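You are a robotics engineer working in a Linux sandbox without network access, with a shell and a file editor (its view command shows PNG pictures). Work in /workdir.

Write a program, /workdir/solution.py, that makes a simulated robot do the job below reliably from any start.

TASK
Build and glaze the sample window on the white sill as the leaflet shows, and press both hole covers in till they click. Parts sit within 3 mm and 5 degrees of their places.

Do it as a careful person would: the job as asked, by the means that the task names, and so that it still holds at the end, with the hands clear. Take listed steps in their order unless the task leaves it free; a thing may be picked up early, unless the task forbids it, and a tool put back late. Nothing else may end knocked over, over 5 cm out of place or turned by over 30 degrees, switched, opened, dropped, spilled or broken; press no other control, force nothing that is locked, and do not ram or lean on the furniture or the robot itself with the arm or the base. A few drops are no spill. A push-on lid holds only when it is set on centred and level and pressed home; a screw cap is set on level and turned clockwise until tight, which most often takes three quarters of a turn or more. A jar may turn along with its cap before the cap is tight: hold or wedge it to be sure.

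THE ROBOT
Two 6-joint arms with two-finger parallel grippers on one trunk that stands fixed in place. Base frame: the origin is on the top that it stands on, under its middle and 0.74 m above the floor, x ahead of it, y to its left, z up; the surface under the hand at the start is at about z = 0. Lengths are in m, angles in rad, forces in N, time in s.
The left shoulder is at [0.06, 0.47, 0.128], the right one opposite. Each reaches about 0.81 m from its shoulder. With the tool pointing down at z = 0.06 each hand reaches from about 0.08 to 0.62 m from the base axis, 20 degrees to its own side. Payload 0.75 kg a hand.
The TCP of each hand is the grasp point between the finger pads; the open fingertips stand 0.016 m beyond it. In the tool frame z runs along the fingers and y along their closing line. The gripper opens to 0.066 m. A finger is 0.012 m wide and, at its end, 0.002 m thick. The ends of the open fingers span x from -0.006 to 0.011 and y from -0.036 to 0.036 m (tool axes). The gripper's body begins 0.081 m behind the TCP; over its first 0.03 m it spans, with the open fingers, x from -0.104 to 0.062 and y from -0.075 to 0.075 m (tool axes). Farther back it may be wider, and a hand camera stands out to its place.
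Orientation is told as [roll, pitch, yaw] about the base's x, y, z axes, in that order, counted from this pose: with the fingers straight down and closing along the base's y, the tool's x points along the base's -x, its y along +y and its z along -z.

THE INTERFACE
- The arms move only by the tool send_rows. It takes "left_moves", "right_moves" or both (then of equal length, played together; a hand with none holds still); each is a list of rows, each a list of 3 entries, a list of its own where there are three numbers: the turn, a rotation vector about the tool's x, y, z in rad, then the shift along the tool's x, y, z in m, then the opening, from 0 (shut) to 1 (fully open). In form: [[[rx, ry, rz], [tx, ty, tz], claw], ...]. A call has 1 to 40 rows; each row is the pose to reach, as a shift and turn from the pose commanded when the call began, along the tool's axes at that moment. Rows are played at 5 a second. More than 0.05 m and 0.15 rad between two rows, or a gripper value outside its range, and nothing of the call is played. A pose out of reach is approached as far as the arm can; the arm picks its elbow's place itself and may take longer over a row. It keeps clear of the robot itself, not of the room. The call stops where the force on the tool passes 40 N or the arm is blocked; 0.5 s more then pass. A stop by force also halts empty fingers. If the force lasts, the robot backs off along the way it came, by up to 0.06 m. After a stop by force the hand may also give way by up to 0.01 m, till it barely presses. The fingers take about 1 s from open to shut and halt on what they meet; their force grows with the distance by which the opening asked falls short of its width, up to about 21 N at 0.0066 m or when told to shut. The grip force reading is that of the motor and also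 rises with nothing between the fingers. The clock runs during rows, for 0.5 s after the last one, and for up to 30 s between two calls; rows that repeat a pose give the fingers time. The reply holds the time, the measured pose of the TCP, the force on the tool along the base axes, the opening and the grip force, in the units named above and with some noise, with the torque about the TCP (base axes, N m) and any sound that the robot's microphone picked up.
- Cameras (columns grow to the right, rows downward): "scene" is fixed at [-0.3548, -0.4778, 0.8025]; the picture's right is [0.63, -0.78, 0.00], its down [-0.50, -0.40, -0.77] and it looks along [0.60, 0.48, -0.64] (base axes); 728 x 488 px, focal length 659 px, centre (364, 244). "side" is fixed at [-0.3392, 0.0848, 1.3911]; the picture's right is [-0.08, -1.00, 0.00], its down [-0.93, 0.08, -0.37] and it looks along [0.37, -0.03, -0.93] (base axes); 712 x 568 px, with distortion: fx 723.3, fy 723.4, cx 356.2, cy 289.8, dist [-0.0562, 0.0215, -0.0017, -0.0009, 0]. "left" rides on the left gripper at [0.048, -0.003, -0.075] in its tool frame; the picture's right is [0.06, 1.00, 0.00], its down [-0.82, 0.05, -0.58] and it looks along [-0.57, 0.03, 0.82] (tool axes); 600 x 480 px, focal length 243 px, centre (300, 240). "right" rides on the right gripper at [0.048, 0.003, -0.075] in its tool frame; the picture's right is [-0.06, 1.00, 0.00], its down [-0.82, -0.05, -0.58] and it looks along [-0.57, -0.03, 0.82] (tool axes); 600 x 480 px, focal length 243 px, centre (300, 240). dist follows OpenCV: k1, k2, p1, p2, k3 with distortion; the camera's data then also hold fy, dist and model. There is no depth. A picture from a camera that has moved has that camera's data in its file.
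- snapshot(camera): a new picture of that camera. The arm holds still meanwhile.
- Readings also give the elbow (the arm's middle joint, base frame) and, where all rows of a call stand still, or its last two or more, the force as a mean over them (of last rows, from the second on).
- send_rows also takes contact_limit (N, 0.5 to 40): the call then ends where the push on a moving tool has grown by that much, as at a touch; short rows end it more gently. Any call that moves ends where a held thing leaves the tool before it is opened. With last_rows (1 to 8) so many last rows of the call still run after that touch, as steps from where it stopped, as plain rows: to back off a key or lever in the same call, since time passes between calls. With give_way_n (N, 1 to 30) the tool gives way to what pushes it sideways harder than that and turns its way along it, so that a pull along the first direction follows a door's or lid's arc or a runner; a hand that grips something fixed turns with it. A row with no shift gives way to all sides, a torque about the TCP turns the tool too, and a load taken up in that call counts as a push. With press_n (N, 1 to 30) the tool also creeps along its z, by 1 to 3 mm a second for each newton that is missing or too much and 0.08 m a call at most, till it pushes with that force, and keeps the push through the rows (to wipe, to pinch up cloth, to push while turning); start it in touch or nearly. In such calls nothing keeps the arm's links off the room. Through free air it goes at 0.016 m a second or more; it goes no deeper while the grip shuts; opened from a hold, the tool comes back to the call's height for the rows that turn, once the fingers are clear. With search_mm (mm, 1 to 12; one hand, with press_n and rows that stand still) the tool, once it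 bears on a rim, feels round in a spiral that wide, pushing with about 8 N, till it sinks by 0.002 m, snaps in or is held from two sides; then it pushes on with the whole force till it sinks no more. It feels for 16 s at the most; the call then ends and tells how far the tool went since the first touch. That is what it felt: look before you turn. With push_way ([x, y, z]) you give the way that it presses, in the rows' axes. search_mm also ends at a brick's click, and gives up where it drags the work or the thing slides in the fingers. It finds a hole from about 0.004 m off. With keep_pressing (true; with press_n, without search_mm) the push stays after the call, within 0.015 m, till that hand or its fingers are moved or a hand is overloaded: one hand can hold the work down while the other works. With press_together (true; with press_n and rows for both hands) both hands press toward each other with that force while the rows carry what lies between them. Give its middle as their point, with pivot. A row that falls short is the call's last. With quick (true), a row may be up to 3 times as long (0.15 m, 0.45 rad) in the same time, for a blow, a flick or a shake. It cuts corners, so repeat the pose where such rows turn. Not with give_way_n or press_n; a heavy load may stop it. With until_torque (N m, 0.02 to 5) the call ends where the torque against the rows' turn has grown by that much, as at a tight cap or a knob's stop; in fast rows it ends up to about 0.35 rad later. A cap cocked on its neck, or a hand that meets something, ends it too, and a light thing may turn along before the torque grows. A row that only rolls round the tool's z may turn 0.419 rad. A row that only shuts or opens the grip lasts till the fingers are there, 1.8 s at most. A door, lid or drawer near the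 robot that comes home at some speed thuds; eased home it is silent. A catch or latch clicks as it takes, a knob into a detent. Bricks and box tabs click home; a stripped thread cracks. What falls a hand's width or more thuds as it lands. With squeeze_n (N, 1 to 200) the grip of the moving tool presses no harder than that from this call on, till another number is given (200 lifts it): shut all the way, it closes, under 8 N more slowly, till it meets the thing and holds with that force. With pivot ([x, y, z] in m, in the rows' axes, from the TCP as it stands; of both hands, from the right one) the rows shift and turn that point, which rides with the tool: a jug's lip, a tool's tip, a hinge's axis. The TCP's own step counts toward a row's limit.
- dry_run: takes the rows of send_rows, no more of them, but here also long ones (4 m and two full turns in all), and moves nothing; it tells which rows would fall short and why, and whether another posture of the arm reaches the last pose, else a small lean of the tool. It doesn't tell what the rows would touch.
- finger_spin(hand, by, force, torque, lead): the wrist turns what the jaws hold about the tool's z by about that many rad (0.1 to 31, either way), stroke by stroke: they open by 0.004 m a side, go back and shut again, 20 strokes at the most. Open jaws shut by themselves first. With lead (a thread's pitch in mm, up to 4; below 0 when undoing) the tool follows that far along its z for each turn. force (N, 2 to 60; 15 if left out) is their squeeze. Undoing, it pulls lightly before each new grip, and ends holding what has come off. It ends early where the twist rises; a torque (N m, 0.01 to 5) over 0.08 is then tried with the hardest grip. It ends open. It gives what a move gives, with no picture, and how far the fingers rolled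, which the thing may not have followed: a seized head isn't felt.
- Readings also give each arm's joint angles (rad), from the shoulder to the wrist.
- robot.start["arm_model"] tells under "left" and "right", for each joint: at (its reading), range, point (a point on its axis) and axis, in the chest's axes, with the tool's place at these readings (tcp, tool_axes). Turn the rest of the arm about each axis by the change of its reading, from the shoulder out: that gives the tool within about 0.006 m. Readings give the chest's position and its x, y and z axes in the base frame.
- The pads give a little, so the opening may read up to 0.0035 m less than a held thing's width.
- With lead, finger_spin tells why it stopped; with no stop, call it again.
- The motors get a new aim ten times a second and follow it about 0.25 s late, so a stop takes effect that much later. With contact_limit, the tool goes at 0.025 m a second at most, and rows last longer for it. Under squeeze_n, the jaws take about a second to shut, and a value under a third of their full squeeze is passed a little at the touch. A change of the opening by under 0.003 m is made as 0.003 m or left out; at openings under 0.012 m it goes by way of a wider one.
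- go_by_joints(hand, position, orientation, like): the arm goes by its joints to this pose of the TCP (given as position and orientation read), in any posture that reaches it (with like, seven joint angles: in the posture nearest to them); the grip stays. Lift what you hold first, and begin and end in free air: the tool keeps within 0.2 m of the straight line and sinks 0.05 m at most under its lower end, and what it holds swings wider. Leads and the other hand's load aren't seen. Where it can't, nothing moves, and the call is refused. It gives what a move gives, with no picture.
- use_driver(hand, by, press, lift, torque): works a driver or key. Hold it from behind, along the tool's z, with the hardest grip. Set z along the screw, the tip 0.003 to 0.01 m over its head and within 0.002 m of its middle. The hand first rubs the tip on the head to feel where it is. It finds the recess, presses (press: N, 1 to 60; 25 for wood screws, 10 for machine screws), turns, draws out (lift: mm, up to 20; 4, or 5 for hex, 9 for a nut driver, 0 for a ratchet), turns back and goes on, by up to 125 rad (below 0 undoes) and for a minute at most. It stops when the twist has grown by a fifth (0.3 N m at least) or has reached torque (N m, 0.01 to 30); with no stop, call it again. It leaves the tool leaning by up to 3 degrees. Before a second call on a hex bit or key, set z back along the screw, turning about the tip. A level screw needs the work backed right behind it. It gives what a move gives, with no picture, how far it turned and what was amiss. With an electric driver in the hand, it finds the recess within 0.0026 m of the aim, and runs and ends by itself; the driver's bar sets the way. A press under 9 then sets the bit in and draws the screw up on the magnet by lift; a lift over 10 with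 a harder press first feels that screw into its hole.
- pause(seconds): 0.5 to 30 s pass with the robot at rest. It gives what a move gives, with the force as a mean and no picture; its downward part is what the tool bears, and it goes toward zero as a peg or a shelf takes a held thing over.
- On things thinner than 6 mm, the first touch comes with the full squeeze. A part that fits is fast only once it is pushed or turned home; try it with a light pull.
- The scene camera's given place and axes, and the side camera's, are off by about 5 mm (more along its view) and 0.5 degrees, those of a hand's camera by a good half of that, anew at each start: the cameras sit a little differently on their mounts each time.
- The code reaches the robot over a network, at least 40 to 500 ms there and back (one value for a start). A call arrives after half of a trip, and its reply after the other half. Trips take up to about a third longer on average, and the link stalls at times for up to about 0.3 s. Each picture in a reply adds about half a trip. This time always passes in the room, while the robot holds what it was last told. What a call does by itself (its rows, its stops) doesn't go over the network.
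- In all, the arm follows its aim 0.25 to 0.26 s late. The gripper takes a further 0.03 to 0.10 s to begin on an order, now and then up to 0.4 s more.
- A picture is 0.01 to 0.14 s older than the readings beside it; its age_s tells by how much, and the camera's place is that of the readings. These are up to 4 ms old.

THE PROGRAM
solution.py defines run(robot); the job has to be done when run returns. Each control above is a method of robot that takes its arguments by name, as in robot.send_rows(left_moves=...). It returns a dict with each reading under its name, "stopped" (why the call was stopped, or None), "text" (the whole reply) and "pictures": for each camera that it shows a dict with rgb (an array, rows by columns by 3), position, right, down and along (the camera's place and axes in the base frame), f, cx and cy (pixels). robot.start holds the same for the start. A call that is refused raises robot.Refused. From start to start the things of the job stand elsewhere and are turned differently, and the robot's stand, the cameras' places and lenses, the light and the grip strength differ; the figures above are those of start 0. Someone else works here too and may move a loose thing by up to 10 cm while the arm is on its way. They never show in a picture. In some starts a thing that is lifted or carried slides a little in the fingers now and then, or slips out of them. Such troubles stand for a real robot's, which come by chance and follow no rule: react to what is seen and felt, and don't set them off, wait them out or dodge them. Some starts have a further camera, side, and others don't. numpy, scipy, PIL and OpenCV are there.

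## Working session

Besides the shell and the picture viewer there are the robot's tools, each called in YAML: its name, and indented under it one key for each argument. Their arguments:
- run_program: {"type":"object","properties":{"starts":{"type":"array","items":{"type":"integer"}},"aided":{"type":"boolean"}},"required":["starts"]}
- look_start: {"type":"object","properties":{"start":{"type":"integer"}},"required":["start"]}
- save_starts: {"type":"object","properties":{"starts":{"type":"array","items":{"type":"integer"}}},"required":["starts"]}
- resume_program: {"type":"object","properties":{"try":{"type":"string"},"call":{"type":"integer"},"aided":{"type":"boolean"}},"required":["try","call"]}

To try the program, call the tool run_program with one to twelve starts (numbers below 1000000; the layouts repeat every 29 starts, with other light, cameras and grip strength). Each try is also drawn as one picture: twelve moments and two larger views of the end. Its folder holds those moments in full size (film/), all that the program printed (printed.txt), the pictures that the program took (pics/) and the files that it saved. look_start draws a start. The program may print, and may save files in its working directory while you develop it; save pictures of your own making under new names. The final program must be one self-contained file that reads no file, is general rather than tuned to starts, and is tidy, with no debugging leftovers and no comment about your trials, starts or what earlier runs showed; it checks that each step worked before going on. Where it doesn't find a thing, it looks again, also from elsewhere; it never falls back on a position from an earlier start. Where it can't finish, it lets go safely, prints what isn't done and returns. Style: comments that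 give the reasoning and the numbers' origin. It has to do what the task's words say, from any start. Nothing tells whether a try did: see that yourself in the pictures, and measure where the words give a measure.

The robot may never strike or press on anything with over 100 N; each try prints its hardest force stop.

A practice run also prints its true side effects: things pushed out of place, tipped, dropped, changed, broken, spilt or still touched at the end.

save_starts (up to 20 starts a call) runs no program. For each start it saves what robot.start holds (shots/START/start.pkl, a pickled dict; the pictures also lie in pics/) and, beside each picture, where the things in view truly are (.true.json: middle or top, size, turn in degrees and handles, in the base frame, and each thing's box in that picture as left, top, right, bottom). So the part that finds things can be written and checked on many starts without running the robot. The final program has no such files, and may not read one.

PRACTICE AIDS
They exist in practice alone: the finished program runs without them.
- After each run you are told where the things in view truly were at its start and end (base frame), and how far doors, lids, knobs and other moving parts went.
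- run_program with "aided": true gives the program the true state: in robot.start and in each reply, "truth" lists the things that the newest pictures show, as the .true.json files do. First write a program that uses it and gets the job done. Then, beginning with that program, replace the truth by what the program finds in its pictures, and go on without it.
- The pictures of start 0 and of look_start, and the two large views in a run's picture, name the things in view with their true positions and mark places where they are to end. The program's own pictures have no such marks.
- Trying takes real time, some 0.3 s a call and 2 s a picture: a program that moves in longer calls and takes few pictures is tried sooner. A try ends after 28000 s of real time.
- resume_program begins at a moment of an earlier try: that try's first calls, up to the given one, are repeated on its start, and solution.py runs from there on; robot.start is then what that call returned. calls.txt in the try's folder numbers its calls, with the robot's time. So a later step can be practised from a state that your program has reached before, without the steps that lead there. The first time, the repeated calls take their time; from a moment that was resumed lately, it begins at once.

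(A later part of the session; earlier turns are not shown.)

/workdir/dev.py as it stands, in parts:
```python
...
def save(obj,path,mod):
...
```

```bash
cd /workdir; cat src/90_hands.py
```

```text
# ---------------------------------------------------------------------------
# Taking, carrying and seating parts
# ---------------------------------------------------------------------------

def offset(pose, goal):
    """By how much pose misses goal: the shift of its origin and the turn, in the base's axes."""
    return np.r_[pose[:3, 3] - goal[:3, 3], to_twist(pose @ inverse(goal))[3:]]


def between_pads(in_hand, grasp):
    """The part's pose in the tool once the pads have centred it and turned it square to them."""
    twist = to_twist(shift(*-PAD) @ in_hand @ grasp @ shift(*PAD)) * [1, 0, 1, 0, 1, 0]
    return shift(*PAD) @ from_twist(twist) @ shift(*-PAD) @ inverse(grasp)


def leaning(end, along, height, tilt):
    """A pane's pose over its seat, with the lower corner at that end (1 or -1) moved along
    toward its groove and up by height, and the other corner raised by tilt."""
    corner = shift(end * PANE_HALF * MM)
    return corner @ shift(end * along, 0, height) @ turn(1, end * tilt) @ inverse(corner)


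class Insertion:
    """Lowers a held part into its place, looking again at each stage: the arm's errors change
    with its posture, and the part may slide in the fingers at any time."""

    def __init__(self, hands, arm, seat, place):
        self.hands, self.arm, self.seat, self.place = hands, arm, seat, place
        self.thing, self.entry = arm.holding, place.entry
        self.rim = apply(seat, [0, 0, self.entry])
        self.aim = seat     # the seat as this arm has to aim for it
        heights = self.entry + np.array([0.03, 0.02, 0.013])
        self.hover = max(heights[in_range(arm.solve(self.tool(shift(z=heights))))], default=heights[-1])
        hands.room.travel(arm, arm.solve(self.tool(shift(z=self.hover))))
        poses = [shift(z=self.hover / 2), np.eye(4)] + (self.hook()[:1] if self.thing.shape in PANES else [])
        self.watched = place.watched and hands.room.watch(arm, self.rim, seat, self.tool(np.array(poses)))
        self.look()

    def tool(self, pose):
        """The tool's pose that has the part at this pose over its seat."""
        return self.aim @ pose @ inverse(self.thing.in_hand)

    def miss(self):
        return offset(self.arm.pose() @ self.thing.in_hand, self.aim)

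    def look(self, guided=False):
        headroom = max(self.miss()[2], 0) + 3 * MM
        self.aim = inverse(self.hands.see_held(self.arm, self.rim, self.watched, headroom, guided)) @ self.seat

    def is_in(self, height, guided=False):
        """Whether no corner is further than height from where it belongs: a part that has
        caught on a rim swings between the pads, and its other side sinks on."""
        self.look(guided)
        corners, miss = self.thing.shape.corners, self.miss()
        proud = apply(self.arm.pose() @ self.thing.in_hand, corners) - apply(self.aim, corners)
        return proud[:, 2].max() < height and norm(miss[:2]) < 5 * MM and norm(miss[3:5]) < 6 * DEG

    def hook(self):
        """A pane has 1.8 mm of play along its length and no chamfer to guide it. So one corner goes
        in first, 4 mm short of its groove's bottom, and moves up to that before the other follows.
        It leans the way that keeps the joints further from their stops."""
        def ease(poses):
            joints = self.arm.solve(self.tool(np.array(poses)))
            return np.nan_to_num(np.minimum(joints - JOINT_LOW, JOINT_HIGH - joints), nan=-1).min()

        steps = ((-2.3, 5, 6), (-2.3, -8, 6), (1.5, -8, 6), (1.5, -13, 0))
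        return max(([leaning(end, along * MM, self.entry + up * MM, tilt * DEG) for along, up, tilt in steps]
                    for end in (-1, 1)), key=ease)

    def attempt(self, aside):
        """Tells whether the part went all the way down, aimed that far aside."""
        arm, room, entry = self.arm, self.hands.room, self.entry

        def move(pose, **options):
            self.hands.move(arm, shift(*aside) @ self.tool(pose), **options)

        # A part that has slid may ask the fingers into the window, or the elbow to go straight.
        elbow = arm.solve(self.tool(shift(z=entry + 0.013)))[2]
        if room.intrusion(self.tool(np.eye(4)), arm.gap) > 3 * MM or not elbow > JOINT_LOW[2] - 0.05:
            raise Trouble(f'the {self.place.name} has shifted too far in the fingers')
        move(shift(z=entry + 0.013))
        self.look()
        depth = min(entry, 0.008)       # well past the chamfers, which are 2 to 5 mm high
        if self.thing.shape in PANES:
            for n, pose in enumerate(self.hook()):
                move(pose, pace=0.004, free=n == 0)
        else:
            move(shift(z=entry + 0.003))
            stopped = arm.stir(shift(*aside) @ self.tool(shift(z=entry - depth - 0.5 * MM)), 0.8 * MM)
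            if stopped:
                raise Trouble(stopped)
        if not self.is_in(entry - 0.45 * depth):
            return False
        guided = entry > 0.02
        if guided:
            move(shift(z=0.016), pace=0.008, free=False)
            self.look(guided)
        move(shift(z=-0.002), pace=0.005, free=False)
        if self.is_in(2 * MM, guided):
            return True
        # Pushed with 10 N and this near, it is past every rim; a clear pane's height shows no better.
        move(shift(z=-0.005), pace=0.005, free=False)
        return self.is_in(min(9 * MM, 0.55 * entry), guided)

    def draw_back(self):
        rise = min(self.entry + 0.02, self.hover) - self.miss()[2]
        self.hands.move(self.arm, shift(z=rise) @ self.arm.pose())
        self.look()


class Hands:
    def __init__(self, room, jig, places):
        self.room, self.jig, self.places = room, jig, places

    def move(self, arm, goal, **options):
        stopped = arm.glide(goal, **options)
        if stopped:
            raise Trouble(stopped)

    def see_loose(self, view, thing, slack):
        """Correct a resting part's pose from a close picture."""
        sights, blockers = [(view, view.pose)], self.opaque(thing)
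        reaches = (12, 8, 6, 4, 3, 2) if slack > 3 * MM else (6, 4, 3, 2)
        steps = np.array([[0, 0], [1, 0], [-1, 0], [0, 1], [0, -1]]) * slack
        fit = best_fit((resting_fit(thing.shape, shift(*step) @ thing.pose, sights, slack, reaches, blockers)
                        for step in steps), 0.65)
        if fit.merit < 0.45:
            thing.lose()
            raise Trouble(f'the {thing.shape.name} is not where it was')
        thing.pose, thing.clearness = fit.pose, fit.merit

    def was_mistaken(self, view, thing):
        """From afar a part's quarter turns look much alike, and so do a stile and the mullion.
        Tells whether this close picture has put such a mistake right."""
        shape, pose, sights, blockers = thing.shape, thing.pose, [(view, view.pose)], self.opaque(thing)
        if shape in (*PANES, RAIL):
            return False
        # Only a part that was once lost may have tumbled.
        turns = CUBE_TURNS if thing.last_seen is not None else turn(2, np.arange(4) * np.pi / 2)
        floor = (pose - grounded(shape, pose))[2, 3]
        starts = [shift(z=floor) @ grounded(shape, start)
                  for start in pose @ shift(*shape.middle) @ turns @ shift(*-shape.middle)]
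        rivals = [other for other in self.room.things if shape is STILE and other.shape is MULLION]
        fits = ((who, resting_fit(who.shape, start, sights, 4 * MM, (9, 6, 4, 3, 2), blockers))
                for who in [thing] + rivals if not who.fixed for start in starts)
        (who, fit), worth = best_of(fits, lambda pair: pair[1].worth)
        # Fits of one pose differ by 2 in 100; the likest wrong one, a stile on its head, loses 7.
        if worth < 1.04 * resting_fit(shape, pose, sights, 2 * MM, (3, 2), blockers).worth:
            return False
        thing.pose, who.pose = who.pose, fit.pose
        return True

    def see_window(self, view, near):
        """The correction that brings this picture's arm into line with the sill, near that point."""
        room = self.room
        built = joined([(JIG, np.eye(4))] + [(p.shape, p.pose) for p in self.places if p.thing])
        blockers = [(a.holding.shape, a.pose() @ a.holding.in_hand) for a in room.arms if a.holding]
        blockers += self.opaque(*[thing for thing in room.things if thing.fixed])
        fit = fit_edges(built, self.jig.pose, [(view, view.pose)], shift(*near),
                        [3 * MM, 3 * MM, 2 * MM, 0.01, 0.01, 0.01], (8, 6, 4, 3, 2), blockers)
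        return self.jig.pose @ inverse(fit.pose) if fit.merit > 0.4 else np.eye(4)

    def sights(self, arm, near, watched):
        """New pictures with their cameras' poses, brought into line with the sill near that point.
        A watching hand sees what the working one can't: how far a long part, which that one's
        camera sees end on, sticks out each way."""
        views = [arm.look()] + [self.room.other(arm).look() for _ in range(watched)]
        for view in views:
            view.blockers = [self.room.hand(self.room.other(view.arm))]
        return [(view, view.pose if near is None else self.see_window(view, near) @ view.pose) for view in views]

    def opaque(self, *but):
        return [(shape, pose) for shape, pose in self.room.blockers(*but) if shape not in PANES]

    def see_held(self, arm, near=None, watched=False, headroom=1.0, guided=False):
        """Correct the pose of a part in the hand, where it may have slid down by up to headroom,
        been pushed up or, unless it is guided, swung between the pads. Tells the correction for
        the arm near that point of the window."""
        thing, sights = arm.holding, self.sights(arm, near, watched)
        tool, blockers = sights[0][1] @ inverse(arm.mount), self.opaque(thing)
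        pads = tool @ shift(*PAD)
        pads = pads @ turn(1, np.arctan2(-pads[2, 0], -pads[2, 2]))     # z as nearly down as the pads allow
        square = inverse(pads) @ tool @ between_pads(thing.in_hand, thing.grasp)
        # One camera's depth is 2 mm unsure, and must not pass for a slide to the side.
        sigma = np.array([(2 if watched else 0.7) * MM, 0.5 * MM, 2 * MM, 0.007, 0.04, 0.01])

        def fits(slides, swings):
            for slide, swing in itertools.product(slides, swings):
                start = pads @ shift(z=slide * MM) @ turn(1, swing * DEG) @ square
                yield fit_edges(thing.shape, start, sights, pads, sigma, (10, 7, 5, 3, 2), blockers)

        def change(fit):
            """In units of what the edges can't tell from no change: 1.5 mm and 2 degrees."""
            moved = to_twist(inverse(pads) @ fit.pose @ inverse(square))
            return max(norm(moved[:3]) / (1.5 * MM), abs(moved[4]) / (2 * DEG)), moved[2]

        def merit(fit):
            """A slide is rare, so it has to fit clearly better; and the pads must still be on the part."""
            size, down = change(fit)
            if down > headroom or box_distance(apply(inverse(fit.pose), pads[None, :3, 3]), thing.shape.bulk) > 9 * MM:
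                return 0
            return fit.merit - 0.1 * ramp(size, 1, 3)

        # The camera rides with the part. So if its edges show where they did, and about as
        # clearly, it hasn't moved; a wider search could only mistake the background for it.
        fit = fit_edges(thing.shape, pads @ square, sights, pads, sigma * [1, 1, 0.5, 1, 0.4, 1], (4, 3, 2), blockers)
        if fit.merit < max(0.8 * thing.clearness, 0.45) or change(fit)[0] > 1:
            fit, score = best_of(itertools.chain([fit], fits((0, 5, 10, 15, 20, -5, -10), [0])), merit,
                                 max(0.95 * thing.clearness, 0.75))
            if score < 0.75 * thing.clearness and not guided:
                fit, score = best_of([fit, *fits((0, 7, 14, -7, -15), (-6, 6, -13, 13, -22, 22))], merit)
            if score < 0.38:
                raise Trouble(f'the {thing.shape.name} does not show in the hand as it should')
        thing.clearness = (thing.clearness + fit.merit) / 2
        thing.in_hand = inverse(tool) @ fit.pose
        return sights[0][1] @ inverse(sights[0][0].pose)

    def take(self, carry):
        """Tells whether the part was taken; it isn't if it stands otherwise than the plan supposed."""
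        room, arm, thing = self.room, carry.arm, carry.thing
        thing.pose = carry.start
        room.park(room.other(arm))
        arm.opening = carry.width + SPARE
        room.travel(arm, arm.solve(thing.pose @ carry.grasp @ shift(z=-BACK_OFF)))
        view = arm.look()
        self.see_loose(view, thing, 6 * MM)
        if self.was_mistaken(view, thing):
            return False
        if thing.shape is COVER and abs(thing.pose[2, 2]) > 0.9:    # round, so its turn means nothing
            thing.pose = shift(*(thing.pose - carry.start)[:3, 3]) @ carry.start
        moved = offset(thing.pose, carry.start)
        if norm(moved[:3]) > 8 * MM or norm(moved[3:]) > 8 * DEG:
            return False
        tool = thing.pose @ carry.grasp
        for back in (0.024, 0.01, 0, 0, 0, 0):
            self.move(arm, tool @ shift(z=-back))
            # A stretched arm may overshoot, and a block leaves the fingertips only 1.5 mm over the sill.
            if back == 0 and (np.abs(offset(arm.pose(), tool)[:3]) < np.array([2.5, 2.5, 1.8]) * MM).all():
                break
        self.see_loose(arm.look(), thing, 2 * MM)
        arm.grip(0)
        # The pads give by up to 3.5 mm.
        if not -3.7 * MM < arm.gap - carry.width < 1.5 * MM:
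            thing.lose()
            raise Trouble(f'the fingers did not close on the {thing.shape.name}')
        arm.holding, thing.grasp = thing, carry.grasp
        thing.in_hand = between_pads(inverse(arm.pose()) @ thing.pose, carry.grasp)
        self.move(arm, shift(z=carry.rise) @ arm.pose())
        return True

    def shove(self, thing):
        """For a part that no grasp suits. It is looked for afresh in any case, since it may
        also lie otherwise than it seemed to."""
        room, plan = self.room, thing.shape not in PANES and plan_shove(self.room, thing)
        try:
            if not plan:
                raise Trouble('no hand can bring it to its place')
            arm, tools = plan
            room.park(room.other(arm))
            arm.grip(0)
            room.travel(arm, arm.solve(tools[0]))
            for tool in tools:
                self.move(arm, tool, pace=0.006)
            thing.pose = shift(*(tools[-1] - tools[0])[:3, 3]) @ thing.pose
        finally:
            thing.lose()

    def let_go(self, arm, spare):
        thing = arm.holding
        thing.pose = arm.pose() @ thing.in_hand
        arm.grip(arm.gap + MM + spare)
        arm.holding = thing.in_hand = None
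        self.move(arm, arm.pose() @ shift(z=-BACK_OFF), pace=0.008)

    def set_down(self, arm, pose):
        thing, heights = arm.holding, np.array([0.035, 0.018, 0.008, -0.001])
        tools = shift(z=heights) @ pose @ inverse(thing.in_hand)
        self.room.travel(arm, arm.solve(tools[0]))
        watched = thing.shape in PANES and self.room.watch(arm, apply(pose, thing.shape.middle), pose, tools)
        try:
            self.see_held(arm, watched=watched)
        except Trouble:
            # If it has slid, it meets the table early, which only pushes it back up.
            thing.in_hand = inverse(thing.grasp)
        for height in heights[1:]:
            stopped = arm.glide(shift(z=height) @ pose @ inverse(thing.in_hand), pace=0.007, free=height > 0)
            if stopped and self.room.lowest(arm, arm.pose()) > 0.015:
                raise Trouble(stopped)
            if stopped:
                break
        self.let_go(arm, SPARE)
        thing.pose = grounded(thing.shape, pose)
        self.see_loose(arm.look(), thing, 4 * MM)

    def seat(self, arm, seat, place):
        thing, insertion = arm.holding, Insertion(self, arm, seat, place)
        # The pads centre the part along their closing line. Across that the picture may be off by
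        # more than the chamfers take up (2 mm), so further tries aim to either side.
        along = arm.pose()[:3, 1] * [1, 1, 0]
        for across, on in ((0, 0), (0, 0), (1.5, 0), (-1.5, 0), (0, 1.3), (0, -1.3), (3, 0), (-3, 0)):
            if insertion.attempt((across * np.cross(along, Z) + on * along) * MM):
                self.let_go(arm, place.spare)
                return self.check_seated(arm, thing, seat, place, insertion.watched)
            insertion.draw_back()
        raise Trouble(f'the {place.name} does not go in')

    def check_seated(self, arm, thing, seat, place, watched):
        sights = self.sights(arm, apply(seat, [0, 0, place.entry]), watched)
        frame = shift(*apply(seat, thing.shape.middle))
        fits = (fit_edges(thing.shape, shift(z=up * MM) @ seat, sights, frame,
                          [1.2 * MM, 1.2 * MM, 2 * MM, 0.01, 0.01, 0.01], (8, 6, 4, 3, 2), self.opaque(thing))
                for up in (0, 4, 8))
        # It was felt to be down, so a higher pose has to fit clearly better.
        fit = best_of(fits, lambda some: some.merit - 0.08 * ramp(offset(some.pose, seat)[2], 2 * MM, 4 * MM), 0.7)[0]
        miss = offset(fit.pose, seat)
        if fit.merit < 0.4:
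            thing.lose()
            raise Trouble(f'the {place.name} does not show in its place')
        thing.pose = fit.pose
        # What is down in its seat can't be far aside, so 2 mm of that are granted to the camera.
        if miss[2] > 2.7 * MM or norm(miss[:2]) > 4.5 * MM or norm(miss[3:5]) > 4 * DEG:
            raise Trouble(f'the {place.name} does not sit right')
        thing.pose = seat

    def press(self, arm, place, heard):
        """Push a cover home with the shut fingertips, a little harder each time, till there have
        been more clicks than heard. The soft arm presses with about 2 N for each millimetre
        that it is aimed too deep."""
        link, top = self.room.link, apply(self.jig.pose @ place.pose, [0, 0, COVER_TOP * MM])
        for _ in range(3):
            if link.clicks > heard:
                return
            arm.grip(0)
            aim = apply(inverse(self.see_window(arm.look(), top)), top)
            tool = shift(*(aim - apply(arm.pose(), TIPS))) @ arm.pose()
            for height in (0.018, 0.007):
                self.move(arm, shift(z=height) @ tool)
            for depth in np.arange(0.002, 0.033, 0.003):
                if arm.glide(shift(z=-depth) @ tool, pace=0.005, free=False) or link.clicks > heard:
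                    break
            self.move(arm, shift(z=0.035) @ tool)
        if link.clicks == heard:
            raise Trouble('it does not click')

    def recover(self, arm):
        """After a step went wrong: end with the hand empty and clear of what it worked on."""
        thing = arm.holding
        if thing and arm.gap < 3 * MM:
            thing.pose = arm.pose() @ thing.in_hand
            thing.lose()
            arm.holding = thing.in_hand = None
        elif thing:
            pose = resting_place(self.room, arm)
            if pose is None:
                raise Hopeless(f'there is no room to set the {thing.shape.name} down')
            self.set_down(arm, pose)
        elif arm.opening == 0 and arm.gap > 3 * MM:
            arm.grip(arm.gap + SPARE)
            arm.glide(arm.pose() @ shift(z=-BACK_OFF))
```

```bash
cd /workdir; python -c "
from PIL import Image
ims=[Image.open('runs/037_start9/o%03d.jpg'%n) for n in (522,526,572,576)]
w,h=ims[0].size; print(w,h)
S=Image.new('RGB',(2*w,2*h))
for i,im in enumerate(ims): S.paste(im,((i%2)*w,(i//2)*h))
S.resize((1600,int(1600*h/w))).save('v/a.png')
"; cat src/70_survey.py; cat q1.py; cat q3.py
```

```text
1200 960


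# ---------------------------------------------------------------------------
# Finding the things
# ---------------------------------------------------------------------------

class Survey:
    """Calibrates the arms and finds everything on the table."""

    def __init__(self, room):
        self.room = room
        self.views = []
        self.jig, self.leaflet = Thing(JIG, fixed=True), Thing(LEAFLET, fixed=True)
        self.rack, self.tray = Thing(RACK, fixed=True), Thing(TRAY, fixed=True)
        self.parts = [Thing(place.shape) for place in window()]
        room.things += [self.jig, self.leaflet, self.rack, self.tray] + self.parts
        self.calibration = None

    def first_look(self):
        """The sill and the leaflet, roughly, from where the cameras are at the start."""
        room = self.room
        pictures = room.link.readings['pictures']
        hands = [View(pictures[arm.side], arm) for arm in room.arms]
        views = hands + [View(pictures[name]) for name in ('scene', 'side') if name in pictures]
        self.jig.pose, _ = flat_search(views, JIG, np.arange(0.16, 0.46, 0.008), np.arange(-0.25, 0.25, 0.012),
                                       np.arange(-3, 4) * 0.1, [0.005, 0.008, 0.05])
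        self.calibration = Calibration(room.arms, self.jig)
        for view in hands:
            self.calibration.see_fingers(view)
        self.find_leaflet(views)

    def find_leaflet(self, views):
        self.leaflet.pose, _ = flat_search(views, LEAFLET, np.arange(0.33, 0.65, 0.01), np.arange(-0.3, 0.3, 0.02),
                                           np.arange(-4, 5) * 0.08, [0.008, 0.015, 0.05])

    def refit_leaflet(self):
        """White parts in front of the leaflet make it seem nearer than it is; its outline doesn't."""
        first = self.leaflet.pose
        self.find_leaflet(self.views)
        sights = [(view, view.pose) for view in self.views]
        starts = [self.leaflet.pose, first] + [self.leaflet.pose @ shift(x) for x in np.arange(0.02, 0.11, 0.02)]
        fit = best_fit((fit_edges(LEAFLET, start, sights, start, [0.01, 0.01, MM, 0.003, 0.003, 0.05],
                                  (12, 9, 6, 4, 3, 2)) for start in starts), 0.65)
        if fit.merit > FAINT_FIT:
            self.leaflet.pose = fit.pose

    def calibrate(self, arm):
        side = np.sign(arm.shoulder[1])
        # Along the sill toward the arm, distance, yaw and pitch: the joints' offsets can only
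        # be told apart from postures that differ in all of them.
        for along, distance, yaw, pitch in ((0.10, 0.25, 0, 0), (0.14, 0.22, -90, 20), (0.02, 0.2, -75, -20),
                                            (0.12, 0.2, 20, -25), (0.17, 0.19, 90, 0), (0.08, 0.21, 150, 15)):
            target = apply(self.jig.pose, [0, side * along, SILL_TOP * MM])
            for further in (0, 0.03, 0.06):
                view = self.room.look_at(arm, target, distance + further, TRAVEL_FLOOR, yaw=side * yaw * DEG,
                                         pitch=pitch * DEG, but=[self.jig])
                if view:
                    self.views.append(view)
                    self.calibration.see_fingers(view)
                    self.calibration.see_sill(view)
                    break

    def sweep(self, arm, turned=0, distance=0.34):
        """Pictures from high up that cover the arm's half of the table from two directions."""
        side = np.sign(arm.shoulder[1])
        views = [self.room.look_at(arm, [x, side * y, 0], distance, TRAVEL_FLOOR, yaw=side * (yaw + turned) * DEG,
                                   but=self.room.things)
                 for x, y, yaw in ((0.1, 0.1, 120), (0.05, 0.28, 0), (0.22, 0.27, 0), (0.42, 0.15, -20),
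                                   (0.52, 0.38, 0), (0.32, 0.46, -30), (0.38, 0.36, -90))]
        return list(filter(None, views))

    def look_round(self, arm, point, turned):
        """Pictures from three sides of what lies under point, and of the table there."""
        below = self.room.obstacles()
        top = below[(norm(below[:, :2] - point[:2]) < 0.03) & (below[:, 2] < point[2] + 0.01), 2].max(initial=0)
        views = [self.room.look_at(arm, [*point[:2], z], 0.27 - z / 2, TRAVEL_FLOOR, yaw=(yaw + turned) * DEG,
                                   but=self.room.things)
                 for z in ([top, 0] if top > 0.08 else [0]) for yaw in (-120, 0, 120)]
        return list(filter(None, views))

    def missing(self, *shapes):
        return [part for part in self.parts if part.pose is None and (not shapes or part.shape in shapes)]

    def search(self, views, upright=True):
        """Look for the missing parts in these pictures, the large ones first: a small part's
        colours also fit inside a large one."""
        finder = Finder(self.room, views)
        if self.rack.pose is None:
            finder.find([self.rack])
        if self.missing(*PANES) and self.rack.pose is not None:
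            finder.find_panes(self.missing(*PANES), self.rack)
        if self.tray.pose is None:
            finder.find([self.tray])
        for shapes in ([BLUE_PANE], [RAIL], [STILE, MULLION], [BLOCK], [SPIGOT], [COVER]):
            if self.missing(*shapes):
                finder.find(self.missing(*shapes), upright)

    def run(self):
        self.first_look()
        for arm in self.room.arms:
            self.room.park(self.room.other(arm))
            self.calibrate(arm)
            self.views += self.sweep(arm)
        self.refit_leaflet()
        self.search(self.views)
        self.views = []

    def find_missing(self):
        """Look again for what was not found, was moved or has fallen: round where it was last
        seen, then there with the other hand, then over the whole table from new directions."""
        room, views = self.room, []
        for effort in range(4):
            if not self.missing():
                return
            lost = [part for part in self.missing() if part.last_seen is not None]
            if effort < 2 and lost:
                arm = sorted(room.arms, key=lambda a: norm((a.shoulder - lost[0].last_seen)[:2]))[effort]
                room.park(room.other(arm))
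                views += self.look_round(arm, lost[0].last_seen, 60 * effort)
            elif effort >= 2:
                for arm in room.arms:
                    room.park(room.other(arm))
                    views += self.sweep(arm, turned=(90, -60)[effort - 2], distance=0.3)
            if views:
                self.search(views, upright=not lost)
                for part in lost:
                    if part.shape not in PANES:
                        Finder(room, views).find_fallen(part)
        if self.missing():
            raise Hopeless(f'the {self.missing()[0].shape.name} is nowhere to be seen')
# collect the close views before each take
import sys,dev,full,pickle,types
from full import *
for run in sys.argv[1:]:
    robot=dev.Replay('/workdir/runs/'+run); job=Job(robot); D=[]; old=Hands.see_loose
    def see(s,view,thing,slack):
        old(s,view,thing,slack)
        if slack>5*MM and thing.shape in(SPIGOT,BLOCK,STILE,MULLION): D.append((robot.n,view,view.pose,thing.shape,thing.pose,s.opaque(thing)))
    Hands.see_loose=see
    try: job.run()
    except dev.End as e: print(e)
    Hands.see_loose=old; dev.save(D,'/tmp/q1_%s.pkl'%run,full); print(run,len(D),flush=True)
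# null distribution of the rival poses at the close view
import dev,full,glob,collections,sys,time
from full import *
R=collections.defaultdict(list)
for f in sorted(glob.glob(sys.argv[1])):
    for n,view,cam,shape,pose,bl in dev.restore(f,None,full):
        S=[(view,cam)]; own=resting_fit(shape,pose,S,2*MM,(3,2),bl); floor=(pose-grounded(shape,pose))[2,3]; t0=time.time()
        F=[resting_fit(shape,shift(z=floor)@grounded(shape,st),S,4*MM,(9,6,4,3,2),bl) for st in pose@shift(*shape.middle)@CUBE_TURNS@shift(*-shape.middle)]
        def same(T):
            if shape is COVER: return T[2,2]>.9
            if shape is SPIGOT: return abs(np.diag(T)).min()>.9
            return T[2,2]>.9 and (T[0,0] if shape is STILE else abs(T[0,0]))>.9
        eq=np.array([same(T) for T in CUBE_TURNS]); w=np.array([f.worth for f in F])
        R[shape.name+(' lying' if abs(pose[2,2])<.9 else '')].append((w[~eq].max()/own.worth,w[eq].max()/own.worth,own.worth,time.time()-t0))
        if abs(pose[2,2])<.9 or w.max()>1.06*own.worth+2: print(f[-12:],n,shape.name,'up %.1f merit %.2f worth %.0f other %.0f same %.0f'%(pose[2,2],own.merit,own.worth,w[~eq].max(),w[eq].max()),np.round(to_twist(CUBE_TURNS[np.where(eq,-99,w).argmax()])[3:]/DEG))
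for k,v in R.items(): v=np.array(v); print(k,len(v),'other',np.sort(v[:,0])[::-1][:5],'same',np.sort(v[:,1])[::-1][:4],'worth',v[:,2].mean().round(),'t',v[:,3].mean().round(1))
```

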